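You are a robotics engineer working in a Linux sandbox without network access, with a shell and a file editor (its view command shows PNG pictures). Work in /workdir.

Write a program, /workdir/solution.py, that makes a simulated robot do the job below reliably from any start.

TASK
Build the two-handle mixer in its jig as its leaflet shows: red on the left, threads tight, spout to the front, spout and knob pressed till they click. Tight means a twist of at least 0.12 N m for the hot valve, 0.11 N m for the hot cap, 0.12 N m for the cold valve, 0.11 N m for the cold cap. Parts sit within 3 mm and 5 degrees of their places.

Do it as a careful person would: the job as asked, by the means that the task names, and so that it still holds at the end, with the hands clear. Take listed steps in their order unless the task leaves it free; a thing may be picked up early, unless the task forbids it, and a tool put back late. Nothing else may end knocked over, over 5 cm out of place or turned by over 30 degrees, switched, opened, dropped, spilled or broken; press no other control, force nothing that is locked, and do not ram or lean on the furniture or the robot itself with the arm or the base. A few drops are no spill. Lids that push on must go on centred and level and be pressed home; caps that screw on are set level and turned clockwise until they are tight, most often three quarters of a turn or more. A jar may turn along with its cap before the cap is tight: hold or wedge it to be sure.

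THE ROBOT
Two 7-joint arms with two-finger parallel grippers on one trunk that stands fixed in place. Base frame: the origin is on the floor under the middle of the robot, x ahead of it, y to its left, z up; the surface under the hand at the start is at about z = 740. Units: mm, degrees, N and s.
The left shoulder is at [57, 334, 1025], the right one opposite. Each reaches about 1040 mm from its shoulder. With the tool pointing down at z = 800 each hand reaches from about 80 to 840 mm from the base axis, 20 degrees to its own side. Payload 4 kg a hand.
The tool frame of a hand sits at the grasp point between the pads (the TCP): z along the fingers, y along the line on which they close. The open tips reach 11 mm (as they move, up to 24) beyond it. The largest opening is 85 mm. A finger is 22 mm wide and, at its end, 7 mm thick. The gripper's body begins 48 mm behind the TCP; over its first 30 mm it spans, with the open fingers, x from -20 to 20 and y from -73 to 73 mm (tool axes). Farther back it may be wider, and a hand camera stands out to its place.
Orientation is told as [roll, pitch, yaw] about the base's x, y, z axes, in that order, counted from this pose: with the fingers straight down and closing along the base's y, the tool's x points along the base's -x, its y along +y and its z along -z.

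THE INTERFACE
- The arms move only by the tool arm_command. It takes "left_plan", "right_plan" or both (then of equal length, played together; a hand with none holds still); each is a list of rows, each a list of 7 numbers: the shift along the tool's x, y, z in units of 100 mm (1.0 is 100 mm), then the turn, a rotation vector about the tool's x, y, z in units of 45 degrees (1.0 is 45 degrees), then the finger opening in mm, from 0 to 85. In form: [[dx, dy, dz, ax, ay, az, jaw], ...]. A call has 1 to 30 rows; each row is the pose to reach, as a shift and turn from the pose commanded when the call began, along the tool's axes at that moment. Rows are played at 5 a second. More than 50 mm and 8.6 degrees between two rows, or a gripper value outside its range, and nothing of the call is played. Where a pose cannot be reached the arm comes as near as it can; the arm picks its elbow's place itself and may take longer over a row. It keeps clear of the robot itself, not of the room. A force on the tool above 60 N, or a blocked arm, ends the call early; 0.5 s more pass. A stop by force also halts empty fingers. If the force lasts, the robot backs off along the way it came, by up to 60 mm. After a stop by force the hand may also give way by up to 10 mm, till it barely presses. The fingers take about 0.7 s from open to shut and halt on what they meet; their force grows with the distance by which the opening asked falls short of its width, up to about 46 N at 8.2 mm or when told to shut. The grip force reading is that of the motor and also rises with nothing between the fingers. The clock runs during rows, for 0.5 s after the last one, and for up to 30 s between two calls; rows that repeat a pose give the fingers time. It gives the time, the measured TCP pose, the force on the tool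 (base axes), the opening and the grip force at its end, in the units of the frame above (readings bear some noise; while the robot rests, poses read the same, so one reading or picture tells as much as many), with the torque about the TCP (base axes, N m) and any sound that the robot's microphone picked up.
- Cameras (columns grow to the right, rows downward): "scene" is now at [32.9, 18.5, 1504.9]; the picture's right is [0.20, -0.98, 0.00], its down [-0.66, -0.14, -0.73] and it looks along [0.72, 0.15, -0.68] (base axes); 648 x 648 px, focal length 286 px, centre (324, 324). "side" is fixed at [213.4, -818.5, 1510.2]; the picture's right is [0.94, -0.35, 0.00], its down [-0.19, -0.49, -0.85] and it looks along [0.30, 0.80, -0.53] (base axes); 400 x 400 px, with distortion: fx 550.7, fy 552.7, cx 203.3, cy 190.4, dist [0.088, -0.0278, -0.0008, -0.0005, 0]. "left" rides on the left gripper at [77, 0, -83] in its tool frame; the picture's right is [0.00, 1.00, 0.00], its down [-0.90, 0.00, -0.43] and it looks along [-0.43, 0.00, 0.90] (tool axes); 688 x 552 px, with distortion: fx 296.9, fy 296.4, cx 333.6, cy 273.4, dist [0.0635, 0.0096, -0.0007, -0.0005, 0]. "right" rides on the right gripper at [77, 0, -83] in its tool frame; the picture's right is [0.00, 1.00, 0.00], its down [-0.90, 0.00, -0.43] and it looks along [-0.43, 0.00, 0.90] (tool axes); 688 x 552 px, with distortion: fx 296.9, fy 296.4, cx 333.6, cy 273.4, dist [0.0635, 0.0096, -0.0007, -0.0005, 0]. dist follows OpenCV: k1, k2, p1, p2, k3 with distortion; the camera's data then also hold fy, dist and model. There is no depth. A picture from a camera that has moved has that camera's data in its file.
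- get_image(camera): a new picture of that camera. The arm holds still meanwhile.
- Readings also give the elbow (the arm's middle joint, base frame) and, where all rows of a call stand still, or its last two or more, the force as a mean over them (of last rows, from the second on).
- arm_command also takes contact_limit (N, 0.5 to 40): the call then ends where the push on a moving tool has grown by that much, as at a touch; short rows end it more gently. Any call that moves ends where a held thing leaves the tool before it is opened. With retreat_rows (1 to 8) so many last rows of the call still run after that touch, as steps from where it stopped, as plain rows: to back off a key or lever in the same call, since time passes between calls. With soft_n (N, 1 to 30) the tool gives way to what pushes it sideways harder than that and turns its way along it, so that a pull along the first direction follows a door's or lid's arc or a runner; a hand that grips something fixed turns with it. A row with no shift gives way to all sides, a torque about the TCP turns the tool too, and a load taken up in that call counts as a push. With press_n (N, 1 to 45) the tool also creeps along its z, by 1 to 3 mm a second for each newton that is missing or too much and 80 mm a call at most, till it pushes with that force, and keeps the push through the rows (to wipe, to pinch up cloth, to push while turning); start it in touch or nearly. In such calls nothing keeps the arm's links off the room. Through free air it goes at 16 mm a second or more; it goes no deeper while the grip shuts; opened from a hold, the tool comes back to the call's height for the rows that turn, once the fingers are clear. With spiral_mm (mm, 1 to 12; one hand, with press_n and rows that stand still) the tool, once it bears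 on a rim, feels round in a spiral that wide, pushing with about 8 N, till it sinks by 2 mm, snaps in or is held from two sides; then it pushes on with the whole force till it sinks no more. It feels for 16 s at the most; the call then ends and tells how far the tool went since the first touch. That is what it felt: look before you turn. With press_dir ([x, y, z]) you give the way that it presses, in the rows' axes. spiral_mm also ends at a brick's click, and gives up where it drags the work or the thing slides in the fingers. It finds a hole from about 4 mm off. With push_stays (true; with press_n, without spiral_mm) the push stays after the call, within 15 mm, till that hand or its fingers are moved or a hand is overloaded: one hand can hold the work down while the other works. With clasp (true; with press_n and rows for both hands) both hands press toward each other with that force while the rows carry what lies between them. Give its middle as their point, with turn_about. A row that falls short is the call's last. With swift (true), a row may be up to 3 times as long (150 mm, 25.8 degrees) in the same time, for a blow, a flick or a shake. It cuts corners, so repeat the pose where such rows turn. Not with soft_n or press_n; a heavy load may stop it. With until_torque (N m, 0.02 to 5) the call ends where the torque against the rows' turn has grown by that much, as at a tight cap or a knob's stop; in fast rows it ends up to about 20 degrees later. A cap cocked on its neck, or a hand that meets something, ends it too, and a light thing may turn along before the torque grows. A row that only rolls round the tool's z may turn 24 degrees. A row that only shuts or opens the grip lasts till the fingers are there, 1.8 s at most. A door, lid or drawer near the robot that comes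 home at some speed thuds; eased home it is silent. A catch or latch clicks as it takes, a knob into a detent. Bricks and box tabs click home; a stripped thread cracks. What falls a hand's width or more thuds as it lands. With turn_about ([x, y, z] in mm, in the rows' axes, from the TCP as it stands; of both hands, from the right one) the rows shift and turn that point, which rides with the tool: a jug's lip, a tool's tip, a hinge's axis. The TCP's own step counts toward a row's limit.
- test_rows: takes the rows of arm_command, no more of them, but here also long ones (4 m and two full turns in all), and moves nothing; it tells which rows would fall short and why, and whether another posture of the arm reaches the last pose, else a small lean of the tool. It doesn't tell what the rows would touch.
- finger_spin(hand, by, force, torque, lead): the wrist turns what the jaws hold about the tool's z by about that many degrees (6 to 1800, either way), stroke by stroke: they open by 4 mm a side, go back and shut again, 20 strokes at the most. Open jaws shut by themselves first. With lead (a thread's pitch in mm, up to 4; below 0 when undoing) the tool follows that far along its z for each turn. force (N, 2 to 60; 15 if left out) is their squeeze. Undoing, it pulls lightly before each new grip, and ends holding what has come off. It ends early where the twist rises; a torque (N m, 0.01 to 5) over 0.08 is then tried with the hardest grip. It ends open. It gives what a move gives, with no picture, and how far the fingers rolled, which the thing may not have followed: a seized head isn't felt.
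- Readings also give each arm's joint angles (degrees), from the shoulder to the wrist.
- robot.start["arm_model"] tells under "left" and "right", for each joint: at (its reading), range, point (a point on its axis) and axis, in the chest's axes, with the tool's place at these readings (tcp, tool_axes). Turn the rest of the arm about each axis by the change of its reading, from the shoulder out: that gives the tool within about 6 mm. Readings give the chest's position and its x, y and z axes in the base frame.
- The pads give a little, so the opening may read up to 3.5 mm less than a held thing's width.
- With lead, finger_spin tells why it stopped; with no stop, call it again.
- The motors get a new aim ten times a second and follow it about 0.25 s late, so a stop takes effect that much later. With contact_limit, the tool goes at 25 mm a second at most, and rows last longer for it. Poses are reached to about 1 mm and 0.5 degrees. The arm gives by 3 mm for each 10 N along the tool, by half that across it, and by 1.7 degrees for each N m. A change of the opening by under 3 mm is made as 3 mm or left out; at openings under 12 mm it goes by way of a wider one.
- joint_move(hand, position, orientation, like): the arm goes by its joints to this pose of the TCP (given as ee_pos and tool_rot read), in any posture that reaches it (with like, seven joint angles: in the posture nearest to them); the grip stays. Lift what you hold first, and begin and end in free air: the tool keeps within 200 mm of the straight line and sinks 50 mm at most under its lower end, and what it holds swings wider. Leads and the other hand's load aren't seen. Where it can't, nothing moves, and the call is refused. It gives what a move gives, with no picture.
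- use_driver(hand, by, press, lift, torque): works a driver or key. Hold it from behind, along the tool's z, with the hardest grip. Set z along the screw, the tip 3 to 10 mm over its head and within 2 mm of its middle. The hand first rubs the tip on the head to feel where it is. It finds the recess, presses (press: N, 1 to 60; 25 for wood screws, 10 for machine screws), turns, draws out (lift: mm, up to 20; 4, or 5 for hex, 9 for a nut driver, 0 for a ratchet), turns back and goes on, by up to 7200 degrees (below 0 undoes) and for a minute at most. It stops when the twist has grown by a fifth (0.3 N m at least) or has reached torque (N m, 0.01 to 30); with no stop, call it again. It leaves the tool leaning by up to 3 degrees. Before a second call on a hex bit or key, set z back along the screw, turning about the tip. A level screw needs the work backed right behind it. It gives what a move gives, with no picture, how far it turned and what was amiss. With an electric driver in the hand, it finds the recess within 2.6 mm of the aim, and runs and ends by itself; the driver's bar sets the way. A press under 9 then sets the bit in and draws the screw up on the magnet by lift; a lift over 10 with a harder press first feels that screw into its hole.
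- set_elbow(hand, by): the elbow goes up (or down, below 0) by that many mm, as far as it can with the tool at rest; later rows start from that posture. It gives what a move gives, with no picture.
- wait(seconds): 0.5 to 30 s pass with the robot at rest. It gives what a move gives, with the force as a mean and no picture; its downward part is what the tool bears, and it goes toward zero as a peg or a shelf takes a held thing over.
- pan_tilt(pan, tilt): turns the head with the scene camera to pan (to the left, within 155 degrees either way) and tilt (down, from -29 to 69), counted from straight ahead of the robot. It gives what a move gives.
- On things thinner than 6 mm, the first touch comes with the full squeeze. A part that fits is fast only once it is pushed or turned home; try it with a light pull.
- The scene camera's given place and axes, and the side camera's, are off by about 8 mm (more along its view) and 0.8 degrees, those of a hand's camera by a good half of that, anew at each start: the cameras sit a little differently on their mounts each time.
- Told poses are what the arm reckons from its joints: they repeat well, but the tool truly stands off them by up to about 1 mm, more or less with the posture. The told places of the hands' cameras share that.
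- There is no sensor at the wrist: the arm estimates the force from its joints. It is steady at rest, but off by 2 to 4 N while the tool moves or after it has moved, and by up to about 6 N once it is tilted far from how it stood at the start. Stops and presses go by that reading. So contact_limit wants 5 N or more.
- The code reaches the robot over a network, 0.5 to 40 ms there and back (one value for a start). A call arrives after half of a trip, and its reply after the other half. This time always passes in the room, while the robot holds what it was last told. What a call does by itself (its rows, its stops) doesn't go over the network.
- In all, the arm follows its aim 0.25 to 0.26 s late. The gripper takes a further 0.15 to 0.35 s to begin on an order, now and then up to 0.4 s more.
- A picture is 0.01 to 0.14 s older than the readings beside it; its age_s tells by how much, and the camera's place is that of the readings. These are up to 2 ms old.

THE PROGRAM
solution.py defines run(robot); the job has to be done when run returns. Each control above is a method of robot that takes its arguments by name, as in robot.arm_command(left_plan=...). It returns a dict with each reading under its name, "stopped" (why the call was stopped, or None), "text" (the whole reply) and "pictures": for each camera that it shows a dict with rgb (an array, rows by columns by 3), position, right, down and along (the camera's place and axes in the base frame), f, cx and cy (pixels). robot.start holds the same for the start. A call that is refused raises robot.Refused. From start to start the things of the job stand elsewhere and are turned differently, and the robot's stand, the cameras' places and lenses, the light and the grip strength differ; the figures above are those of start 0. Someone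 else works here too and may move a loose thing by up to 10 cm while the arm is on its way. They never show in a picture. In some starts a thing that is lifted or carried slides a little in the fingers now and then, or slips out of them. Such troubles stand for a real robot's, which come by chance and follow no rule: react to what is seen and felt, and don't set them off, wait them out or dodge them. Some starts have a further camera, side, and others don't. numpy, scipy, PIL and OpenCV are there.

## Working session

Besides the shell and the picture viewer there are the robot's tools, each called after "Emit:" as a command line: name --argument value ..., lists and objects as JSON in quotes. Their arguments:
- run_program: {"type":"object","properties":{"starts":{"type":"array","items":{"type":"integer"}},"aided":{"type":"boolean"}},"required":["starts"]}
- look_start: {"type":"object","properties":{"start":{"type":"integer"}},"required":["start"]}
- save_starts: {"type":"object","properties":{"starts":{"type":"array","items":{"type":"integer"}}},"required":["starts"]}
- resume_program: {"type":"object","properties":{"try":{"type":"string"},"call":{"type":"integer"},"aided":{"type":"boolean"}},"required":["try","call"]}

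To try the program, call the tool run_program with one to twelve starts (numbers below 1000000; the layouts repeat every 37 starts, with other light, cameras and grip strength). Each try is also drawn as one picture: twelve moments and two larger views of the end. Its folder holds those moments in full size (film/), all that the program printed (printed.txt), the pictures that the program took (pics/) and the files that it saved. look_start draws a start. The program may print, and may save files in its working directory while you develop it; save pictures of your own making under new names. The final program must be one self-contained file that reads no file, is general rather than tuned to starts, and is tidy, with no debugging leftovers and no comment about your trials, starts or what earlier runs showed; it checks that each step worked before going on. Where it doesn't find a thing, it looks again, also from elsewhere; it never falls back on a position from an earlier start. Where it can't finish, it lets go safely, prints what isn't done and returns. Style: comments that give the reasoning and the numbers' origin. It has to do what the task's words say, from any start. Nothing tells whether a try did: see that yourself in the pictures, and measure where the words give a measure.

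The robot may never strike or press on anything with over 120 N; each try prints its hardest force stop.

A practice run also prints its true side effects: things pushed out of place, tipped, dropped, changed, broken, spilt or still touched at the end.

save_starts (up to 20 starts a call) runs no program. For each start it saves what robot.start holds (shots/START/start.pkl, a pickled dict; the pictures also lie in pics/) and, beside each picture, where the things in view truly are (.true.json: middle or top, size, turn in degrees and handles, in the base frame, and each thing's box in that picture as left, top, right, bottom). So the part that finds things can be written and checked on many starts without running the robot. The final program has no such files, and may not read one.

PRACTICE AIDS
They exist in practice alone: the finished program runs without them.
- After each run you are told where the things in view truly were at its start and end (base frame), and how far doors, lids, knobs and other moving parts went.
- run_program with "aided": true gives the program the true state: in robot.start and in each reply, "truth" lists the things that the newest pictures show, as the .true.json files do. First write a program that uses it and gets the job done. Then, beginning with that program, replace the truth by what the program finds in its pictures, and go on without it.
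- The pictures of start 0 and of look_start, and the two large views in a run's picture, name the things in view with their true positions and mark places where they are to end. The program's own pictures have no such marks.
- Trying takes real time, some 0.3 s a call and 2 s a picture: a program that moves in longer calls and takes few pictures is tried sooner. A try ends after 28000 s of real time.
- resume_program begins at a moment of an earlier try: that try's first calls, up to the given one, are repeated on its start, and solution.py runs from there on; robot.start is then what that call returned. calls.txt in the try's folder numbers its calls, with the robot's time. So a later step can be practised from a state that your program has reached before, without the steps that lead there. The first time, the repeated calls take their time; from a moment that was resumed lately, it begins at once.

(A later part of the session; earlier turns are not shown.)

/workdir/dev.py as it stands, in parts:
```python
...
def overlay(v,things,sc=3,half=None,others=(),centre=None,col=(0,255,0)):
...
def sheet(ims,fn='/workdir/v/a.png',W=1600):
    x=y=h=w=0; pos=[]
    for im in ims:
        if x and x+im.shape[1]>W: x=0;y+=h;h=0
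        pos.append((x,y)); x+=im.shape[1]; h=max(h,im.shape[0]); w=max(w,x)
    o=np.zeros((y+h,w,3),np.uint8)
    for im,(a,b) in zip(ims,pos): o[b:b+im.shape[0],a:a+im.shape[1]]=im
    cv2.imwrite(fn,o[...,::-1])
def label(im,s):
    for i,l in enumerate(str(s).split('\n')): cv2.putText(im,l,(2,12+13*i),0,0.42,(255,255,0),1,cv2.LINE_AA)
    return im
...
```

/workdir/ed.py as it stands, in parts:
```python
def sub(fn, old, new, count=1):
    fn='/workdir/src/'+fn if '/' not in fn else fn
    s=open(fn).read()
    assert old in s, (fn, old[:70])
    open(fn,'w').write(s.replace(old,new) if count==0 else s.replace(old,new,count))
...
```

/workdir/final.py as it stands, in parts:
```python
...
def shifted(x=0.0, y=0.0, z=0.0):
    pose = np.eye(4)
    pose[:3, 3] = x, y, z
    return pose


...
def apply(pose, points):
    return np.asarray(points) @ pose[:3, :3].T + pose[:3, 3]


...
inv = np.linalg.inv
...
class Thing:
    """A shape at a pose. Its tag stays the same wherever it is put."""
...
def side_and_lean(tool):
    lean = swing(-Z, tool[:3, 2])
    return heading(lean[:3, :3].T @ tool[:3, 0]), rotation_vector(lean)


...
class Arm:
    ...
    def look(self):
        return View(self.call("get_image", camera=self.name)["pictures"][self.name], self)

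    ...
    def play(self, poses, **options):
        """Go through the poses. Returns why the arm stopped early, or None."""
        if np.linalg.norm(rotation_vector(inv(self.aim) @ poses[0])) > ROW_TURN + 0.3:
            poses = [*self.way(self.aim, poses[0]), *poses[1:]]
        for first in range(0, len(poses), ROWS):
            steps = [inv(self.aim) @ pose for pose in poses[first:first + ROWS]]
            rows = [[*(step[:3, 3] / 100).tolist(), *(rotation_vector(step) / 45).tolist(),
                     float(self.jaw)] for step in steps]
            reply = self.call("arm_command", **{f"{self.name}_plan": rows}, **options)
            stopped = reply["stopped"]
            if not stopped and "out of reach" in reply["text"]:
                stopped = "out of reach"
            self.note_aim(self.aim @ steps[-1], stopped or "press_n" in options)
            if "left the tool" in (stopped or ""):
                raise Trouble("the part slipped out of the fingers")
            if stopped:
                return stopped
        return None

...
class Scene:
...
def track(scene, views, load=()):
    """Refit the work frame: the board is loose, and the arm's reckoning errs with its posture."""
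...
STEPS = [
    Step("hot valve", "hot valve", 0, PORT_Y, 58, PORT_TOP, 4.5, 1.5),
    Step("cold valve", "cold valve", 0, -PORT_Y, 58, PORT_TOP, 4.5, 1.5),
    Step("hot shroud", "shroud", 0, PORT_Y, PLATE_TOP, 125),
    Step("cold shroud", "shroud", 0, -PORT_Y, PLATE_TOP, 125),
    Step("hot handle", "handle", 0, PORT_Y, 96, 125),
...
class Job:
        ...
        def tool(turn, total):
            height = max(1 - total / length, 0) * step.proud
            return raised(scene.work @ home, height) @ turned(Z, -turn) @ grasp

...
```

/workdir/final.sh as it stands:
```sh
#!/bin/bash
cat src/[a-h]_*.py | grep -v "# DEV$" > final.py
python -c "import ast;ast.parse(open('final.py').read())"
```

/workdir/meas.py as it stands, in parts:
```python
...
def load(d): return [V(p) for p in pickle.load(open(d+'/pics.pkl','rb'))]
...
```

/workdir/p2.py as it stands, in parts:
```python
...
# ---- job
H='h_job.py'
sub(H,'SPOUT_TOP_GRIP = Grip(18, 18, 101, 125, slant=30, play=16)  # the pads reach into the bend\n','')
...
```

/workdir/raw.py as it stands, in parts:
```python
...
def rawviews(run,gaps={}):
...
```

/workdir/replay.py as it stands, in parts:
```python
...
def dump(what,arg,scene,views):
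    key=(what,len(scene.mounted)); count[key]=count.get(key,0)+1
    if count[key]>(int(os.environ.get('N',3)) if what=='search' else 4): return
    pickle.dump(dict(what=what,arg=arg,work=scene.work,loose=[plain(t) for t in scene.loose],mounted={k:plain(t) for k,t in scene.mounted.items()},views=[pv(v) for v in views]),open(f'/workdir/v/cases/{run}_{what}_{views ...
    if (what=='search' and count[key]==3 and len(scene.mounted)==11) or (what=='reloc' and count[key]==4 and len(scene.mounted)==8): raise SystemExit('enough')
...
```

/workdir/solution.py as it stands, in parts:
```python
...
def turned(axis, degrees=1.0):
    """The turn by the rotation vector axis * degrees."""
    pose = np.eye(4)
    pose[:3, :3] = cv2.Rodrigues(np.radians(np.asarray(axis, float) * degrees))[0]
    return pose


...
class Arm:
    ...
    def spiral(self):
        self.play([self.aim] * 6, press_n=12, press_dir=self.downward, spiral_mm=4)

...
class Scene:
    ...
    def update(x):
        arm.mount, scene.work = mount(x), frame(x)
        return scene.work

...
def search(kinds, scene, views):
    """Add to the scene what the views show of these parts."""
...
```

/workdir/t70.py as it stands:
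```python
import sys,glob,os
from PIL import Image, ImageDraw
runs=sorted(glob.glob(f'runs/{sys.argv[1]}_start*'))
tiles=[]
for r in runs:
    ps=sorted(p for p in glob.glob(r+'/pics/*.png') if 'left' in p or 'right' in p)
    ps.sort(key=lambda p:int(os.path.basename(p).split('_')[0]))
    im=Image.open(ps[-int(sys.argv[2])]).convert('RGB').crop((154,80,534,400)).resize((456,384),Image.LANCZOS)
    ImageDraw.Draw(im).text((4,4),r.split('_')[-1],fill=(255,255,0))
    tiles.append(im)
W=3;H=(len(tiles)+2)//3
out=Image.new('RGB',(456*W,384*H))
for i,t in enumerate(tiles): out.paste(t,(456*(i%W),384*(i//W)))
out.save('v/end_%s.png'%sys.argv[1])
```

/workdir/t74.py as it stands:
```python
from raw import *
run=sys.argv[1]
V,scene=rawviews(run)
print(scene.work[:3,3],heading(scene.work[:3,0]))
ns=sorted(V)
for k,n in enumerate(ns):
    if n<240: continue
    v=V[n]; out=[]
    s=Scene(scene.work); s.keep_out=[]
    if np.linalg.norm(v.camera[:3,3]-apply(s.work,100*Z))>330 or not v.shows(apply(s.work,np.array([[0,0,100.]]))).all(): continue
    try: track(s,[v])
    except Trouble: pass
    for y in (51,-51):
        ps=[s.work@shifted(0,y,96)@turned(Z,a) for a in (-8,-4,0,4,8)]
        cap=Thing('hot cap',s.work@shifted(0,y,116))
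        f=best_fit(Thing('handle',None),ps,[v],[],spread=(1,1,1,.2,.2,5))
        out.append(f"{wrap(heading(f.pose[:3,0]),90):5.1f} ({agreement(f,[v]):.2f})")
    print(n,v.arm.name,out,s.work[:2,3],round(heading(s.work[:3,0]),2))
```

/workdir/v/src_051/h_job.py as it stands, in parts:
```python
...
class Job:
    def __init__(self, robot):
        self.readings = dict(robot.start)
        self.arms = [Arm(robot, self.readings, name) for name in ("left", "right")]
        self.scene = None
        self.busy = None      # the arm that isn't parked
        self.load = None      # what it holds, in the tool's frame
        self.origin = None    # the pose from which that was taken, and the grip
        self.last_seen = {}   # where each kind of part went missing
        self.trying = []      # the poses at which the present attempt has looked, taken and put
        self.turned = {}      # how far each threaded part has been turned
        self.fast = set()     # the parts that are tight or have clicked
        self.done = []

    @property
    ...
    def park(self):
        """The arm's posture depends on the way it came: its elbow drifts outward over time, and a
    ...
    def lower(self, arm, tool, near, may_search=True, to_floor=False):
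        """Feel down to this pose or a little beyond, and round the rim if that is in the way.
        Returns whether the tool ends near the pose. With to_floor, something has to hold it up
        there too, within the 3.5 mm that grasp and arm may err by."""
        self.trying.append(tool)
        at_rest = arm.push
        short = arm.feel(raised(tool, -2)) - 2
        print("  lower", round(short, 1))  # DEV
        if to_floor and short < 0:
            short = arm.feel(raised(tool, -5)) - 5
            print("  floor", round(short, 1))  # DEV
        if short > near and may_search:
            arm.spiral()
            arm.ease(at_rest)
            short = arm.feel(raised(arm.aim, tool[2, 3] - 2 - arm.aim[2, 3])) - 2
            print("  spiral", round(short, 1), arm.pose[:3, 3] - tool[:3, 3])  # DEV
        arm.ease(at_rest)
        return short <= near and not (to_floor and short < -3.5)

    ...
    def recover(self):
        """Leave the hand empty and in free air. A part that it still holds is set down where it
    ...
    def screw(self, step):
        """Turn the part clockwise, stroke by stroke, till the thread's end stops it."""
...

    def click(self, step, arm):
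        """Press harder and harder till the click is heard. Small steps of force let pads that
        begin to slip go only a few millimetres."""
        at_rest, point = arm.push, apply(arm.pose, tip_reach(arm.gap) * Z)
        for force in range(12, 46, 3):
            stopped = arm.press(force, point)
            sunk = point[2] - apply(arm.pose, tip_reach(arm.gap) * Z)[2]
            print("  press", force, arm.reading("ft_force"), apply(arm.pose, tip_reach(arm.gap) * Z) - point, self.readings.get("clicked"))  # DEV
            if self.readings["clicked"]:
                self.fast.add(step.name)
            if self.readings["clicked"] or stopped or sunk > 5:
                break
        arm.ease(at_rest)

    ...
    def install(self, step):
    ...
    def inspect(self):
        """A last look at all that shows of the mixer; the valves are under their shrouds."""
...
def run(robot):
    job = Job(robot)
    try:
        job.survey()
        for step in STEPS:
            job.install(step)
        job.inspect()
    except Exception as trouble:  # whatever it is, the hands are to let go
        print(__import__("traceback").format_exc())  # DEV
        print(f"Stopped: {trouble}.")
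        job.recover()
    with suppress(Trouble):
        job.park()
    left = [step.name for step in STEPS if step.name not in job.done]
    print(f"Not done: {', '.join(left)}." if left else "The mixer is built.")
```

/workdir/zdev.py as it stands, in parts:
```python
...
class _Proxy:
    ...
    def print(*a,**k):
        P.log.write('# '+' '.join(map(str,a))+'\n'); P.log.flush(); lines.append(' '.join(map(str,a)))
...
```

```bash
cd /workdir; python t70.py 051 2; timeout 400 python t74.py 051_start3008 2>&1 | cut -c1-80 | head -45
```

```text
0.6658252686664151
0.6692657469705933
[599.8  50.3 750. ] 0.07302074930914336
243 left [' -6.7 (0.09)', ' -6.6 (0.08)'] [600.68  49.31] 0.03
256 left ['  3.4 (0.14)', '  8.4 (0.08)'] [600.98  50.05] 0.0
265 left ['  0.2 (0.46)', ' -9.5 (0.09)'] [601.04  49.71] 0.05
268 left ['  1.4 (0.47)', ' -6.6 (0.10)'] [600.92  49.28] 0.08
281 right ['  9.4 (0.16)', '  8.9 (0.15)'] [599.97  50.  ] 0.03
292 left ['  0.4 (0.40)', '  0.5 (0.50)'] [600.6   49.45] 0.05
294 left ['  0.0 (0.46)', '  0.4 (0.52)'] [601.14  49.68] 0.04
308 right ['  2.5 (0.24)', ' -7.9 (0.00)'] [600.61  49.21] 0.05
316 right [' -0.4 (0.38)', '  3.6 (0.21)'] [600.66  49.25] 0.06
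320 left ['  0.4 (0.38)', '  3.1 (0.14)'] [601.51  49.72] 0.03
367 right [' -0.2 (0.49)', '  0.2 (0.34)'] [600.    49.76] 0.05
375 right [' -0.2 (0.45)', ' -0.2 (0.33)'] [600.11  49.92] 0.06
377 right ['  0.4 (0.35)', ' -0.7 (0.37)'] [600.62  50.77] 0.04
424 right ['  0.1 (0.34)', ' -0.8 (0.18)'] [600.82  49.77] 0.08
433 left ['  0.1 (0.35)', ' -0.3 (0.33)'] [601.29  49.83] 0.05
435 left ['  0.1 (0.32)', ' -0.1 (0.35)'] [600.77  50.02] 0.04
461 right ['  0.6 (0.30)', ' -1.5 (0.21)'] [600.04  49.32] 0.06
483 left [' -0.7 (0.33)', '  0.5 (0.32)'] [600.84  49.93] 0.04
485 left ['  0.3 (0.32)', ' -0.4 (0.38)'] [601.47  49.74] 0.04
498 left [' -1.1 (0.30)', ' -1.9 (0.22)'] [601.28  49.66] 0.02
509 left [' -0.1 (0.32)', '  4.4 (0.21)'] [601.39  49.3 ] 0.0
524 left ['  1.7 (0.18)', ' -7.8 (0.10)'] [601.28  49.76] 0.05
526 left ['  1.8 (0.17)', '-11.7 (0.10)'] [601.35  49.84] 0.05
535 left ['  0.4 (0.33)', '  5.8 (0.30)'] [601.48  49.7 ] 0.07
537 left ['  0.2 (0.30)', '  6.5 (0.24)'] [601.31  49.95] 0.03
555 left [' -0.4 (0.19)', '  3.5 (0.31)'] [600.77  49.95] 0.08
557 left ['  0.2 (0.36)', '  5.4 (0.23)'] [601.62  49.83] 0.04
559 left [' -0.7 (0.20)', '  3.7 (0.33)'] [600.94  49.6 ] 0.03
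561 left ['  1.0 (0.34)', '  3.7 (0.37)'] [601.29  49.83] 0.06
563 left ['  0.6 (0.30)', '  4.6 (0.21)'] [600.53  50.29] 0.07
565 left [' -0.1 (0.39)', '  4.6 (0.28)'] [601.3   50.18] 0.07
```

View /workdir/v/end_051.png

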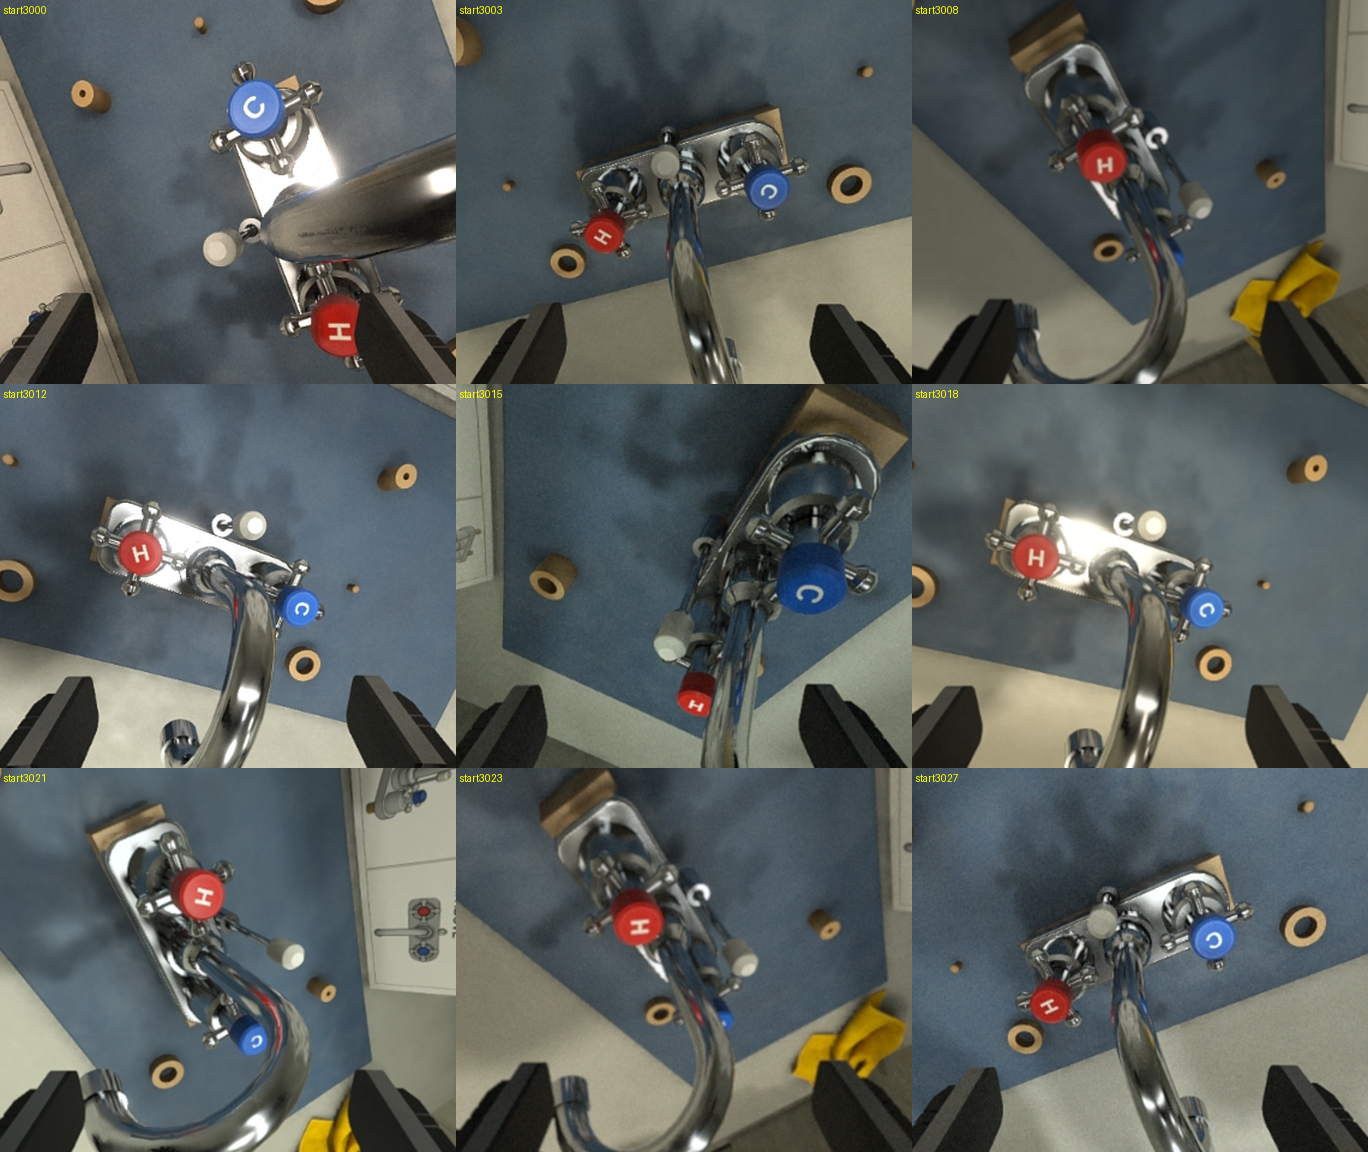

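```bash
cd /workdir && ls runs/051_start3008/pics | grep png | awk -F_ '$1>455{printf "%s ",$1}'; echo; cat > t88.py <<'EOF'
from raw import *
V,scene=rawviews('051_start3008',{498:42,509:55})
for s in STEPS[:10]: scene.mounted[s.name]=Thing(s.kind,shifted(s.x,s.y,s.home))
ims=[]
for n in (483,485,498,509,535,537):
    v=V[n]; s=Scene(scene.work); s.keep_out=[]; track(s,[v])
    print(n,v.arm.name,apply(inv(s.work),v.tool[:3,3]),side_and_lean(v.tool))
    h=Thing('handle',s.work@shifted(0,-51,96))
    ims.append(label(overlay(v,[h],sc=500,half=95,centre=apply(s.work,(0,-35,100))),n))
sheet(ims,W=1500)
EOF
python t88.py; grep -h "cold valve middle\|hot valve middle" -o runs/051_start3008/*.txt | head -2; ls runs/051_start3008; sed -n '435,462p' runs/051_start3008/calls.txt | sed 's/arm_command/a/;s/get_image/IMG/' | tr '\n' ';'
```

```text
461 483 485 487 489 492 498 509 511 514 516 524 526 535 537 555 557 559 561 563 565 
483 left [ 34.24  -0.11 193.23] (-72.02935679903419, array([-0.06, -0.17, -0.  ]))
485 left [ 33.19  -0.33 193.55] (63.554330271663005, array([-0.08, -0.23,  0.  ]))
498 left [ -0.92  -3.3  150.1 ] (55.05880479006401, array([ 8.09, -5.84,  0.  ]))
509 left [-14.12  -1.77 120.32] (56.761567708748224, array([ 8.57, -5.6 ,  0.  ]))
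535 left [-19.96 -37.03 287.65] (-31.675082937984747, array([-0.26, -0.13, -0.  ]))
537 left [-70.14  -6.3  274.35] (58.28911062182625, array([-13.22, -21.27,   0.  ]))
calls.txt
film
film.png
pics
printed.txt
solution.py
435 954.9 s a;436 954.9 s IMG;437 960.1 s a;438 960.1 s IMG;439 987.4 s a;440 987.4 s IMG;441 988.9 s a;442 990.3 s a;443 992.1 s a;444 993.2 s a;445 997.6 s a;446 997.6 s IMG;447 998.5 s a;448 1000.9 s a;449 1001.9 s a;450 1020.9 s a;451 1021.5 s a;452 1023.8 s a;453 1024.8 s a;454 1026.1 s a;455 1026.8 s a;456 1027.9 s a;457 1027.9 s IMG;458 1037.3 s a;459 1037.3 s IMG;460 1042.0 s a;461 1042.0 s IMG;462 1050.7 s a;
```

View /workdir/v/a.png

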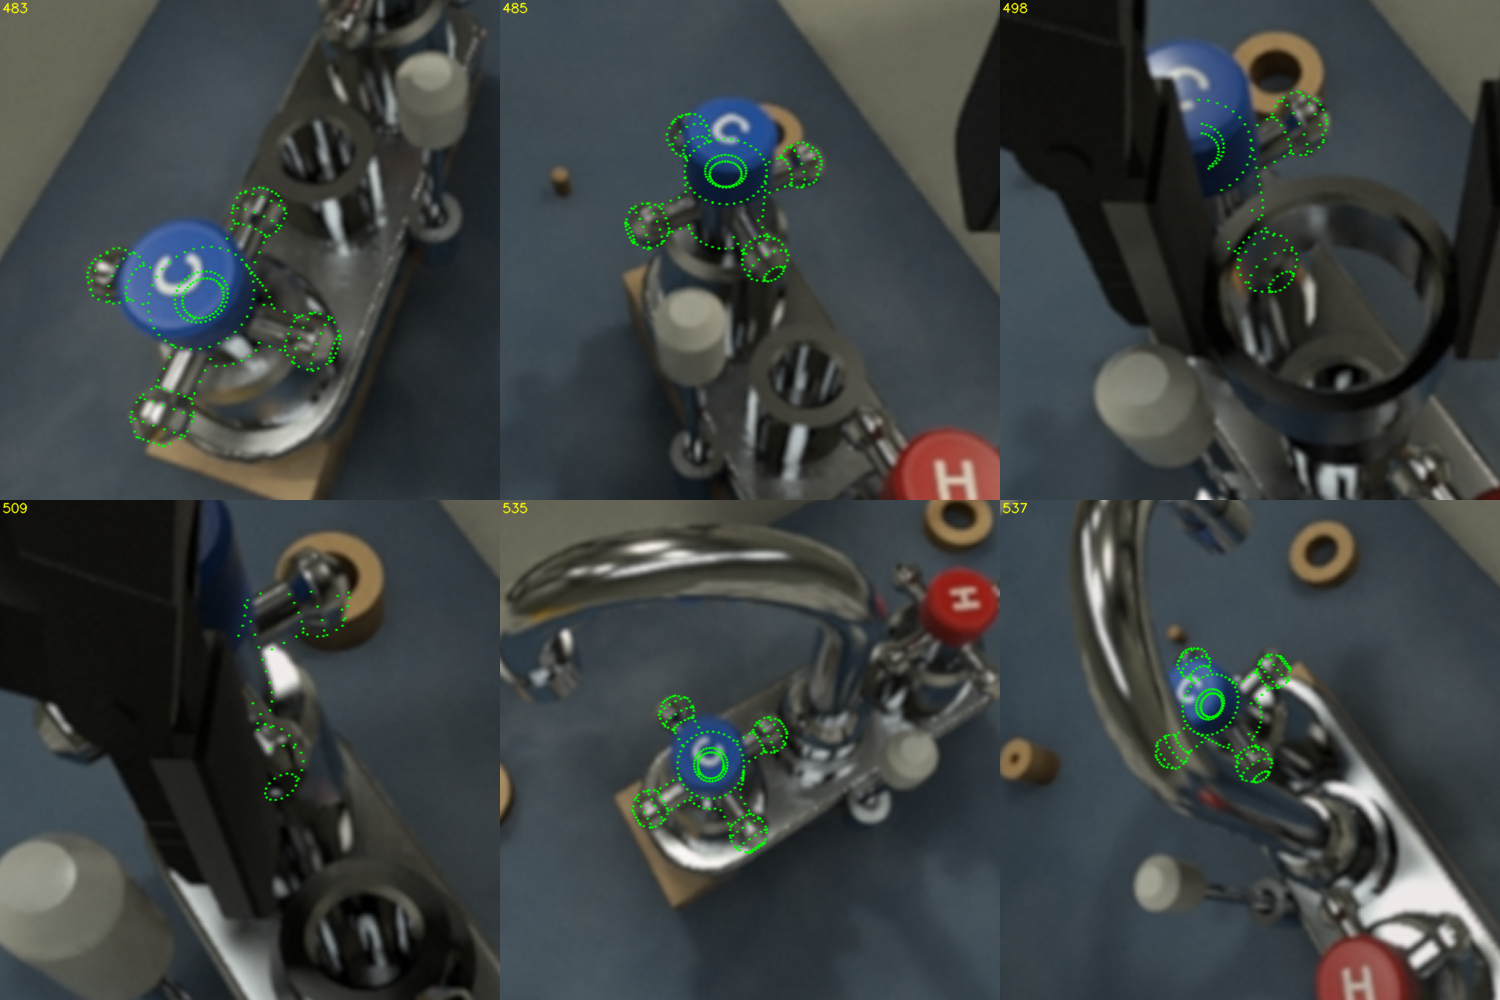

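```bash
cd /workdir && cat > t89.py <<'EOF'
import glob,re
n=0
for f in sorted(glob.glob('runs/0[234][0-9]_start*/log.txt')):
    if int(f.split('/')[1][:3])<28: continue
    L=open(f).read().split('\n')
    for i,l in enumerate(L):
        if l.startswith('# plan ring True'):
            out=[]
            for x in L[i+1:i+50]:
                if x.startswith(('# measure','# ring:')): break
                if x.startswith(('#   lower','#   spiral')): out.append(x[4:])
            n+=1
            if len(out)>1: print(f.split('/')[1],l.split('lean')[1],out)
print(n)
for f in sorted(glob.glob('runs/04[458]_start*/calls.txt')+glob.glob('runs/051_start*/calls.txt')):
    T=[(int(a),float(b),d) for a,b,c,d in (l.split()[:4] for l in open(f) if l[0].isdigit())]
    s=[(b[0],round(b[1]-a[1]),len(T)-b[0]) for z,y,a,b in zip(T,T[1:],T[2:],T[3:]) if b[1]-a[1]>8 and a[2]==y[2]==b[2]=='arm_command' and any(t[2]=='get_image' for t in T[b[0]-6:b[0]-2]) and len(T)-b[0]<110 and a[1]-y[1]<1.5]
    if s: print(f.split('/')[1],s)
EOF
python t89.py; grep -n "HUB_TOP\|PLATE_TOP =" src/a_base.py | head -4; grep -n '"ring"' -A2 src/a_base.py; grep -n '"hub"' src/a_base.py
```

```text
038_start36  10 10 ['lower 23.9', 'spiral -2.0 [ 0.3  1.9 -2. ]']
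041_start118  10 10 ['lower 23.2', 'spiral -1.2 [ 1.7 -1.5 -2.8]']
043_start232  10 10 ['lower 16.9', 'spiral -3.2 [-1.2  0.2 -0.8]']
68
045_start2008 [(522, 10, 39)]
051_start3008 [(450, 19, 62)]
243:PORT_Y, PORT_TOP, PLATE_TOP, HUB_TOP = 51.0, 70.0, 56.0, 86.0
263:        "hub": socket(0, 0, 16, 10.7, 9.5, HUB_TOP, CHROME, VAGUE),
291:    "ring": Shape(lathe([(16.8, 1), (17.8, 0), (21, 0), (21, 16), (17.8, 16), (16.8, 15),
292-                         (16.8, 1)], CHROME, facets=48)),
293-    "spout": spout_shape(),
263:        "hub": socket(0, 0, 16, 10.7, 9.5, HUB_TOP, CHROME, VAGUE),
```

```bash
cd /workdir && cat > p_tmp.py <<'EOF'
from ed import sub
sub('h_job.py','''        self.fast = set()     # the parts that are tight or have clicked
''','''        self.fast = set()     # the parts that are tight or have clicked
        self.jostled = False  # whether the hand has felt round between the handles
''')
sub('h_job.py','''        if short > near and may_search:
            arm.spiral()
''','''        if short > near and may_search:
            self.jostled |= self.load.kind == "ring"
            arm.spiral()
''')
sub('h_job.py','''    def click(self, step, arm):''','''    def retighten(self):
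        """Fingers that feel round between the handles may turn one back, and its valve with it.
        A twist on the cap draws up the valve under it too."""
        self.jostled = False
        for step in STEPS:
            if step.kind.endswith("cap"):
                try:
                    self.screw(step)
                except Trouble as trouble:
                    print(f"{step.name}: not tightened anew: {trouble}")
                    self.recover()

    def click(self, step, arm):''')
sub('h_job.py','''            job.install(step)
        job.inspect()''','''            job.install(step)
            if job.jostled:
                job.retighten()
        job.inspect()''')
EOF
python p_tmp.py; rm p_tmp.py
cat > t90.py <<'EOF'
from raw import *
V,scene=rawviews('051_start3008',{498:42,509:55})
for s in STEPS[:11]: scene.mounted[s.name]=Thing(s.kind,shifted(s.x,s.y,s.home))
track(scene,[V[485]])
search(['spout'],scene,[V[511],V[514]]); print([(t.kind,t.centre) for t in scene.loose])
work,m=pickle.load(open('v/rawcal_051_start3008.pkl','rb'))
pickle.dump((scene.work,m,[(t.kind,t.pose) for t in scene.loose],pickle.load(open('v/state2011.pkl','rb'))[2]['arm_model']),open('v/state3008.pkl','wb'))
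EOF
python t90.py
cat > zres.py <<'EOF'
_MISS=0; _BUDGET=1500
def _run(robot):
    work,m,loose,model=_pk.load(open('/workdir/v/state3008.pkl','rb'))
    robot.start=dict(robot.start); robot.start.setdefault('arm_model',model)
    r=robot.wait(seconds=0.5); robot.start.update(r)
    job=Job(robot); scene=job.scene=Scene(work)
    for a in job.arms: a.mount,a.board_colour=m[a.name]; a.mount_doubt=2.0; a.jaw=a.gap
    for s in STEPS[:11]:
        scene.mounted[s.name]=Thing(s.kind,shifted(s.x,s.y,s.home)); job.done.append(s.name); job.fast.add(s.name)
        if s.pitch: job.turned[s.name]=360*s.proud/s.pitch+60
    scene.loose=[Thing(k,p) for k,p in loose]
    job.busy=job.arms[0]
    job.retighten(); job.install(STEPS[-1]); job.inspect(); job.park(); print('done',job.done)
EOF
./mk.sh; cat zres.py >> solution.py
```

```text
[('spout', array([740.56, 235.87, 831.3 ]))]
```

Emit:
resume_program --try "051_start3008" --call 457 --aided false

```text
start 3008: the program ran to its end; ended at 1196 s after 86 calls; force stops 0; side effects: none; picture: runs/052_start3008/film.png
truly, at the start (base frame, mm): bell shroud middle [463.0, 342.0, 765.0], turned 76.0 degrees; cross handle middle [625.0, 210.0, 760.0], turned -90.0 degrees; bell shroud middle [535.0, -165.0, 769.0], turned -90.0 degrees; cross handle middle [646.0, -115.0, 760.0], turned 47.0 degrees; spout ring middle [630.0, 356.0, 758.0], turned -111.0 degrees; waste rod middle [730.0, -100.0, 797.0], turned -90.0 degrees; hot valve middle [529.0, 52.0, 761.0], turned 130.0 degrees; hot cap middle [464.0, 247.0, 752.0], turned -92.0 degrees; cold valve middle [535.0, -90.0, 784.0], turned -90.0 degrees; cold cap middle [535.0, -240.0, 757.0], turned -90.0 degrees; swan spout middle [740.0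, 237.0, 834.0], turned -179.0 degrees; rod knob middle [640.0, -198.0, 757.0], turned 91.0 degrees; tap body middle [607.0, 50.0, 793.0], turned -90.0 degrees; tap board middle [640.0, 50.0, 763.0], turned -90.0 degrees
truly, at the end (base frame, mm): bell shroud middle [600.0, -1.0, 825.0], turned 87.0 degrees; cross handle middle [601.0, 101.0, 856.0], turned -90.0 degrees; bell shroud middle [600.0, 101.0, 825.0], turned -121.0 degrees; cross handle middle [600.0, -1.0, 856.0], turned 0.0 degrees; spout ring middle [600.0, 50.0, 814.0], turned -137.0 degrees; waste rod middle [634.0, 50.0, 836.0], turned -10.0 degrees; hot valve middle [601.0, 101.0, 842.0], turned -165.0 degrees; hot cap middle [601.0, 101.0, 874.0], turned 150.0 degrees; cold valve middle [600.0, -1.0, 842.0], turned 90.0 degrees; cold cap middle [600.0, -1.0, 874.0], turned 113.0 degrees; swan spout middle [558.0, 50.0, 893.0], turned -90.0 degrees; rod knob middle [634.0, 50.0, 886.0], turned -164.0 degrees; microfibre cloth middle [709.0, -432.0, 760.0], its own corners [[682.0, -333.0, 743.0], [689.0, -472.0, 742.0], [677.0, -526.0, 767.0], [800.0, -321.0, 742.0]], 31% lying open
done ['hot valve', 'cold valve', 'hot shroud', 'cold shroud', 'hot handle', 'cold handle', 'hot cap', 'cold cap', 'rod', 'knob', 'ring', 'spout'] | cpu 32s 183MB
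```

```bash
cd /workdir && ./final.sh && python unused.py; awk 'length>100' final.py | head; grep -c "DEV" final.py; grep -n "open(\|pickle\|/workdir" final.py; cp final.py solution.py; cp final.py v/final_053.py; cp -r src v/src_053; diff v/final_051.py final.py | grep -c '^[<>]'; md5sum solution.py
```

```text
0
16
077e6f7ab9610531c7836e16570836cf  solution.py
```

Emit:
run_program --starts '[3031,3032,3996,4001,4003,4009,4013,4019,4025]' --aided false

```text
start 3031: the program ran to its end; ended at 1233 s after 575 calls; force stops 0; side effects: none; picture: runs/053_start3031/film.png
truly, at the start (base frame, mm): bell shroud middle [571.0, 290.0, 769.0], turned -82.0 degrees; cross handle middle [699.0, 231.0, 760.0], turned 5.0 degrees; bell shroud middle [585.0, -165.0, 769.0], turned -90.0 degrees; cross handle middle [690.0, -150.0, 760.0], turned 127.0 degrees; spout ring middle [686.0, 363.0, 758.0], turned -47.0 degrees; waste rod middle [780.0, -100.0, 797.0], turned -90.0 degrees; hot valve middle [515.0, 165.0, 751.0], turned -162.0 degrees; hot cap middle [614.0, 404.0, 747.0], turned -30.0 degrees; cold valve middle [585.0, -90.0, 784.0], turned -90.0 degrees; cold cap middle [585.0, -240.0, 757.0], turned -90.0 degrees; swan spout middle [790.0, 236.0, 834.0], turned -180.0 degrees; rod knob middle [680.0, -210.0, 760.0], turned -90.0 degrees; tap body middle [657.0, 50.0, 793.0], turned -90.0 degrees; tap board middle [690.0, 50.0, 763.0], turned -90.0 degrees
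truly, at the end (base frame, mm): bell shroud middle [650.0, 101.0, 825.0], turned 80.0 degrees; cross handle middle [650.0, 101.0, 856.0], turned -90.0 degrees; bell shroud middle [649.0, -1.0, 825.0], turned -160.0 degrees; cross handle middle [650.0, -1.0, 856.0], turned 89.0 degrees; spout ring middle [650.0, 50.0, 814.0], turned 175.0 degrees; waste rod middle [684.0, 50.0, 836.0], turned -63.0 degrees; hot valve middle [650.0, 101.0, 842.0], turned 179.0 degrees; hot cap middle [650.0, 101.0, 874.0], turned 165.0 degrees; cold valve middle [649.0, -1.0, 842.0], turned 100.0 degrees; cold cap middle [649.0, -1.0, 874.0], turned -173.0 degrees; swan spout middle [607.0, 49.0, 893.0], turned -89.0 degrees; rod knob middle [684.0, 50.0, 886.0], turned -169.0 degrees
cold handle: the cold handle is askew
cold handle: the cold handle is askew
The mixer is built.

start 3032: the program ran to its end; ended at 1265 s after 544 calls; force stops 0; side effects: none; picture: runs/053_start3032/film.png
truly, at the start (base frame, mm): bell shroud middle [465.0, 458.0, 764.0], turned -147.0 degrees; cross handle middle [629.0, 294.0, 760.0], turned -118.0 degrees; bell shroud middle [535.0, -115.0, 769.0], turned -90.0 degrees; cross handle middle [625.0, -60.0, 760.0], turned -90.0 degrees; spout ring middle [795.0, 349.0, 758.0], turned -110.0 degrees; waste rod middle [730.0, -50.0, 797.0], turned -90.0 degrees; hot valve middle [442.0, 258.0, 751.0], turned 160.0 degrees; hot cap middle [574.0, 432.0, 757.0], turned -66.0 degrees; cold valve middle [535.0, -40.0, 784.0], turned -90.0 degrees; cold cap middle [535.0, -190.0, 757.0], turned -90.0 degrees; swan spout middle [740.0, 287.0, 834.0], turned -179.0 degrees; rod knob middle [630.0, -160.0, 760.0], turned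 -90.0 degrees; tap body middle [607.0, 100.0, 793.0], turned -90.0 degrees; tap board middle [640.0, 100.0, 763.0], turned -90.0 degrees
truly, at the end (base frame, mm): bell shroud middle [600.0, 50.0, 825.0], turned 17.0 degrees; cross handle middle [600.0, 152.0, 856.0], turned 91.0 degrees; bell shroud middle [601.0, 152.0, 825.0], turned 117.0 degrees; cross handle middle [600.0, 50.0, 856.0], turned 90.0 degrees; spout ring middle [600.0, 101.0, 814.0], turned 22.0 degrees; waste rod middle [634.0, 101.0, 836.0], turned -85.0 degrees; hot valve middle [600.0, 152.0, 842.0], turned -121.0 degrees; hot cap middle [600.0, 152.0, 874.0], turned -165.0 degrees; cold valve middle [600.0, 50.0, 842.0], turned 100.0 degrees; cold cap middle [600.0, 50.0, 874.0], turned 177.0 degrees; swan spout middle [557.0, 100.0, 893.0], turned -89.0 degrees; rod knob middle [634.0, 101.0, 886.0], turned -153.0 degrees; microfibre cloth middle [709.0, -382.0, 760.0], its own corners [[682.0, -283.0, 743.0], [689.0, -422.0, 742.0], [677.0, -476.0, 767.0], [800.0, -271.0, 742.0]], 31% lying open
hot cap: the hot cap isn't where it was
The mixer is built.

start 3996: the program ran to its end; ended at 1084 s after 493 calls; force stops 0; side effects: none; picture: runs/053_start3996/film.png
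truly, at the start (base frame, mm): bell shroud middle [541.0, 354.0, 769.0], turned 29.0 degrees; cross handle middle [662.0, 324.0, 760.0], turned -21.0 degrees; bell shroud middle [585.0, -65.0, 769.0], turned -90.0 degrees; cross handle middle [675.0, -10.0, 760.0], turned -90.0 degrees; spout ring middle [737.0, 458.0, 758.0], turned 95.0 degrees; waste rod middle [780.0, 0.0, 797.0], turned -90.0 degrees; hot valve middle [538.0, 20.0, 761.0], turned -121.0 degrees; hot cap middle [628.0, 449.0, 757.0], turned -171.0 degrees; cold valve middle [585.0, 10.0, 784.0], turned -90.0 degrees; cold cap middle [585.0, -140.0, 757.0], turned -90.0 degrees; swan spout middle [790.0, 336.0, 834.0], turned -180.0 degrees; rod knob middle [680.0, -110.0, 760.0], turned -90.0 degrees; microfibre cloth middle [759.0, -333.0, 760.0], its own corners [[732.0, -233.0, 743.0], [739.0, -373.0, 742.0], [727.0, -426.0, 767.0], [850.0, -221.0, 742.0]], 31% lying open; tap body middle [657.0, 150.0, 793.0], turned -90.0 degrees
truly, at the end (base frame, mm): bell shroud middle [650.0, 201.0, 825.0], turned -120.0 degrees; cross handle middle [650.0, 202.0, 856.0], turned -179.0 degrees; bell shroud middle [650.0, 99.0, 825.0], turned 153.0 degrees; cross handle middle [650.0, 99.0, 856.0], turned -89.0 degrees; spout ring middle [650.0, 150.0, 814.0], turned 59.0 degrees; waste rod middle [684.0, 150.0, 836.0], turned -155.0 degrees; hot valve middle [650.0, 201.0, 842.0], turned 110.0 degrees; hot cap middle [650.0, 201.0, 874.0], turned 126.0 degrees; cold valve middle [650.0, 99.0, 842.0], turned 100.0 degrees; cold cap middle [650.0, 99.0, 874.0], turned 170.0 degrees; swan spout middle [607.0, 150.0, 893.0], turned -90.0 degrees; rod knob middle [684.0, 150.0, 886.0], turned -84.0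 degrees
The mixer is built.

start 4001: the program ran to its end; ended at 1224 s after 572 calls; force stops 0; side effects: none; picture: runs/053_start4001/film.png
truly, at the start (base frame, mm): bell shroud middle [601.0, 293.0, 769.0], turned 123.0 degrees; cross handle middle [725.0, 210.0, 760.0], turned -90.0 degrees; bell shroud middle [635.0, -165.0, 769.0], turned -90.0 degrees; cross handle middle [725.0, -110.0, 760.0], turned -90.0 degrees; spout ring middle [733.0, 389.0, 758.0], turned -96.0 degrees; waste rod middle [830.0, -100.0, 797.0], turned -90.0 degrees; hot valve middle [582.0, 17.0, 761.0], turned -163.0 degrees; hot cap middle [571.0, 355.0, 753.0], turned -160.0 degrees; cold valve middle [635.0, -90.0, 784.0], turned -90.0 degrees; cold cap middle [635.0, -240.0, 757.0], turned -90.0 degrees; swan spout middle [840.0, 237.0, 834.0], turned -179.0 degrees; rod knob middle [747.0, -186.0, 757.0], turned 47.0 degrees; tap body middle [707.0, 50.0, 793.0], turned -90.0 degrees
truly, at the end (base frame, mm): bell shroud middle [700.0, 101.0, 825.0], turned -6.0 degrees; cross handle middle [701.0, 101.0, 856.0], turned -180.0 degrees; bell shroud middle [700.0, -1.0, 825.0], turned -143.0 degrees; cross handle middle [700.0, -1.0, 856.0], turned -91.0 degrees; spout ring middle [701.0, 50.0, 814.0], turned 115.0 degrees; waste rod middle [734.0, 50.0, 836.0], turned -71.0 degrees; hot valve middle [701.0, 101.0, 842.0], turned 134.0 degrees; hot cap middle [701.0, 101.0, 874.0], turned 45.0 degrees; cold valve middle [700.0, -1.0, 842.0], turned -169.0 degrees; cold cap middle [700.0, -1.0, 874.0], turned 177.0 degrees; swan spout middle [658.0, 50.0, 893.0], turned -89.0 degrees; rod knob middle [734.0, 50.0, 886.0], turned -160.0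 degrees
The mixer is built.

start 4003: the program ran to its end; ended at 1190 s after 540 calls; force stops 0; side effects: none; picture: runs/053_start4003/film.png
truly, at the start (base frame, mm): bell shroud middle [622.0, 383.0, 769.0], turned -84.0 degrees; cross handle middle [710.0, 281.0, 760.0], turned 17.0 degrees; bell shroud middle [635.0, -65.0, 769.0], turned -90.0 degrees; cross handle middle [740.0, -53.0, 760.0], turned -74.0 degrees; spout ring middle [706.0, 435.0, 758.0], turned -90.0 degrees; waste rod middle [830.0, 0.0, 797.0], turned -90.0 degrees; hot valve middle [635.0, 290.0, 784.0], turned -90.0 degrees; hot cap middle [564.0, 379.0, 747.0], turned 123.0 degrees; cold valve middle [635.0, 10.0, 784.0], turned -90.0 degrees; cold cap middle [635.0, -140.0, 757.0], turned -90.0 degrees; swan spout middle [840.0, 336.0, 834.0], turned -180.0 degrees; rod knob middle [733.0, -123.0, 757.0], turned -75.0 degrees; tap body middle [707.0, 150.0, 793.0], turned -90.0 degrees; tap board middle [740.0, 150.0, 763.0], turned -90.0 degrees
truly, at the end (base frame, mm): bell shroud middle [701.0, 201.0, 825.0], turned 111.0 degrees; cross handle middle [701.0, 201.0, 856.0], turned -89.0 degrees; bell shroud middle [701.0, 99.0, 825.0], turned 173.0 degrees; cross handle middle [701.0, 99.0, 856.0], turned -88.0 degrees; spout ring middle [701.0, 150.0, 814.0], turned -146.0 degrees; waste rod middle [735.0, 151.0, 836.0], turned -144.0 degrees; hot valve middle [701.0, 201.0, 842.0], turned 110.0 degrees; hot cap middle [701.0, 201.0, 874.0], turned 173.0 degrees; cold valve middle [701.0, 99.0, 842.0], turned 150.0 degrees; cold cap middle [701.0, 99.0, 874.0], turned -177.0 degrees; swan spout middle [659.0, 150.0, 893.0], turned -89.0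 degrees; rod knob middle [735.0, 151.0, 886.0], turned -150.0 degrees
hot handle: the hot handle is askew
The mixer is built.

start 4009: the program ran to its end; ended at 1254 s after 583 calls; force stops 0; side effects: none; picture: runs/053_start4009/film.png
truly, at the start (base frame, mm): bell shroud middle [568.0, 243.0, 766.0], turned -82.0 degrees; cross handle middle [709.0, 214.0, 760.0], turned 33.0 degrees; bell shroud middle [635.0, -165.0, 769.0], turned -90.0 degrees; cross handle middle [725.0, -110.0, 760.0], turned -90.0 degrees; spout ring middle [780.0, 367.0, 758.0], turned -101.0 degrees; waste rod middle [830.0, -100.0, 797.0], turned -90.0 degrees; hot valve middle [540.0, -32.0, 751.0], turned -52.0 degrees; hot cap middle [669.0, 398.0, 753.0], turned -68.0 degrees; cold valve middle [635.0, -90.0, 784.0], turned -90.0 degrees; cold cap middle [635.0, -240.0, 757.0], turned -90.0 degrees; swan spout middle [840.0, 236.0, 834.0], turned -180.0 degrees; rod knob middle [730.0, -210.0, 760.0], turned -90.0 degrees; tap body middle [707.0, 50.0, 793.0], turned -90.0 degrees; tap board middle [740.0, 50.0, 763.0], turned -90.0 degrees
truly, at the end (base frame, mm): bell shroud middle [701.0, 101.0, 825.0], turned 172.0 degrees; cross handle middle [700.0, 101.0, 856.0], turned -1.0 degrees; bell shroud middle [700.0, -1.0, 825.0], turned -51.0 degrees; cross handle middle [700.0, 0.0, 856.0], turned -90.0 degrees; spout ring middle [700.0, 51.0, 814.0], turned -118.0 degrees; waste rod middle [734.0, 50.0, 836.0], turned -78.0 degrees; hot valve middle [700.0, 101.0, 842.0], turned -11.0 degrees; hot cap middle [700.0, 101.0, 874.0], turned 124.0 degrees; cold valve middle [700.0, -1.0, 842.0], turned -170.0 degrees; cold cap middle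 [700.0, -1.0, 874.0], turned 168.0 degrees; swan spout middle [658.0, 50.0, 893.0], turned -90.0 degrees; rod knob middle [734.0, 50.0, 886.0], turned -138.0 degrees
cold shroud: the part slipped out of the fingers
ring: the part slipped out of the fingers
The mixer is built.

start 4013: the program ran to its end; ended at 1213 s after 567 calls; force stops 0; side effects: none; picture: runs/053_start4013/film.png
truly, at the start (base frame, mm): bell shroud middle [562.0, 290.0, 765.0], turned -81.0 degrees; cross handle middle [738.0, 245.0, 760.0], turned 169.0 degrees; bell shroud middle [635.0, -165.0, 769.0], turned -90.0 degrees; cross handle middle [725.0, -110.0, 760.0], turned -90.0 degrees; spout ring middle [803.0, 376.0, 758.0], turned -150.0 degrees; waste rod middle [830.0, -100.0, 797.0], turned -90.0 degrees; hot valve middle [624.0, 136.0, 761.0], turned -53.0 degrees; hot cap middle [678.0, 354.0, 757.0], turned 73.0 degrees; cold valve middle [635.0, -90.0, 784.0], turned -90.0 degrees; cold cap middle [635.0, -240.0, 757.0], turned -90.0 degrees; swan spout middle [840.0, 237.0, 834.0], turned -179.0 degrees; rod knob middle [732.0, -225.0, 757.0], turned 84.0 degrees; tap body middle [707.0, 50.0, 793.0], turned -90.0 degrees
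truly, at the end (base frame, mm): bell shroud middle [701.0, 101.0, 825.0], turned 160.0 degrees; cross handle middle [700.0, 101.0, 856.0], turned 89.0 degrees; bell shroud middle [700.0, -2.0, 825.0], turned -129.0 degrees; cross handle middle [699.0, -1.0, 856.0], turned -90.0 degrees; spout ring middle [700.0, 51.0, 814.0], turned 149.0 degrees; waste rod middle [734.0, 50.0, 836.0], turned -71.0 degrees; hot valve middle [700.0, 101.0, 842.0], turned 115.0 degrees; hot cap middle [700.0, 101.0, 874.0], turned -68.0 degrees; cold valve middle [700.0, -1.0, 842.0], turned -170.0 degrees; cold cap middle [700.0, -1.0, 874.0], turned 173.0 degrees; swan spout middle [658.0, 50.0, 893.0], turned -90.0 degrees; rod knob middle [734.0, 50.0, 886.0], turned -113.0 degrees
The mixer is built.

start 4019: the program ran to its end; ended at 1292 s after 565 calls; force stops 0; side effects: none; picture: runs/053_start4019/film.png
truly, at the start (base frame, mm): bell shroud middle [465.0, 448.0, 764.0], turned -127.0 degrees; cross handle middle [625.0, 260.0, 760.0], turned -90.0 degrees; bell shroud middle [535.0, -115.0, 769.0], turned -90.0 degrees; cross handle middle [642.0, -37.0, 760.0], turned -15.0 degrees; spout ring middle [633.0, 458.0, 753.0], turned 176.0 degrees; waste rod middle [730.0, -50.0, 797.0], turned -90.0 degrees; hot valve middle [589.0, 317.0, 761.0], turned -25.0 degrees; hot cap middle [436.0, 343.0, 747.0], turned 104.0 degrees; cold valve middle [535.0, -40.0, 784.0], turned -90.0 degrees; cold cap middle [535.0, -190.0, 757.0], turned -90.0 degrees; swan spout middle [740.0, 286.0, 834.0], turned -180.0 degrees; rod knob middle [630.0, -160.0, 760.0], turned -90.0 degrees; tap body middle [607.0, 100.0, 793.0], turned -90.0 degrees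; tap board middle [640.0, 100.0, 763.0], turned -90.0 degrees; microfibre cloth middle [709.0, -383.0, 760.0], its own corners [[682.0, -283.0, 743.0], [689.0, -423.0, 742.0], [677.0, -476.0, 767.0], [800.0, -271.0, 742.0]], 31% lying open
truly, at the end (base frame, mm): bell shroud middle [601.0, 49.0, 825.0], turned 41.0 degrees; cross handle middle [601.0, 151.0, 856.0], turned -180.0 degrees; bell shroud middle [601.0, 151.0, 825.0], turned 124.0 degrees; cross handle middle [600.0, 49.0, 856.0], turned 90.0 degrees; spout ring middle [601.0, 100.0, 814.0], turned 16.0 degrees; waste rod middle [634.0, 100.0, 836.0], turned -9.0 degrees; hot valve middle [600.0, 151.0, 842.0], turned 129.0 degrees; hot cap middle [600.0, 151.0, 874.0], turned -122.0 degrees; cold valve middle [600.0, 49.0, 842.0], turned 100.0 degrees; cold cap middle [600.0, 49.0, 874.0], turned 107.0 degrees; swan spout middle [558.0, 100.0, 893.0], turned -90.0 degrees; rod knob middle [634.0, 100.0, 886.0], turned -58.0 degrees; microfibre cloth middle [709.0, -383.0, 760.0], its own corners [[682.0, -283.0, 743.0], [689.0, -423.0, 742.0], [677.0, -476.0, 767.0], [800.0, -271.0, 742.0]], 31% lying open
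hot valve: the hot valve has been moved
The mixer is built.

start 4025: the program ran to its end; ended at 1349 s after 650 calls; force stops 0; side effects: none; picture: runs/053_start4025/film.png
truly, at the start (base frame, mm): bell shroud middle [646.0, 274.0, 769.0], turned -119.0 degrees; cross handle middle [725.0, 160.0, 760.0], turned -90.0 degrees; bell shroud middle [635.0, -215.0, 769.0], turned -90.0 degrees; cross handle middle [744.0, -205.0, 760.0], turned 80.0 degrees; spout ring middle [755.0, 313.0, 758.0], turned 178.0 degrees; waste rod middle [830.0, -150.0, 797.0], turned -90.0 degrees; hot valve middle [561.0, -11.0, 751.0], turned -165.0 degrees; hot cap middle [560.0, 229.0, 747.0], turned -123.0 degrees; cold valve middle [635.0, -140.0, 784.0], turned -90.0 degrees; cold cap middle [635.0, -290.0, 757.0], turned -90.0 degrees; swan spout middle [840.0, 187.0, 834.0], turned -179.0 degrees; rod knob middle [730.0, -260.0, 760.0], turned -90.0 degrees; tap body middle [707.0, 0.0, 793.0], turned -90.0 degrees; tap board middle [740.0, 0.0, 763.0], turned -90.0 degrees
truly, at the end (base frame, mm): bell shroud middle [701.0, 52.0, 825.0], turned -163.0 degrees; cross handle middle [700.0, 51.0, 856.0], turned -91.0 degrees; bell shroud middle [700.0, -51.0, 825.0], turned -152.0 degrees; cross handle middle [700.0, -51.0, 856.0], turned -180.0 degrees; spout ring middle [700.0, 1.0, 814.0], turned 52.0 degrees; waste rod middle [734.0, 0.0, 836.0], turned -56.0 degrees; hot valve middle [700.0, 52.0, 842.0], turned -131.0 degrees; hot cap middle [700.0, 52.0, 874.0], turned 161.0 degrees; cold valve middle [700.0, -50.0, 842.0], turned -170.0 degrees; cold cap middle [700.0, -50.0, 874.0], turned -142.0 degrees; swan spout middle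 [658.0, 0.0, 893.0], turned -90.0 degrees; rod knob middle [734.0, 0.0, 886.0], turned -112.0 degrees
hot valve: the part slipped out of the fingers
hot shroud: the part slipped out of the fingers
hot cap: the part slipped out of the fingers
The mixer is built.
```

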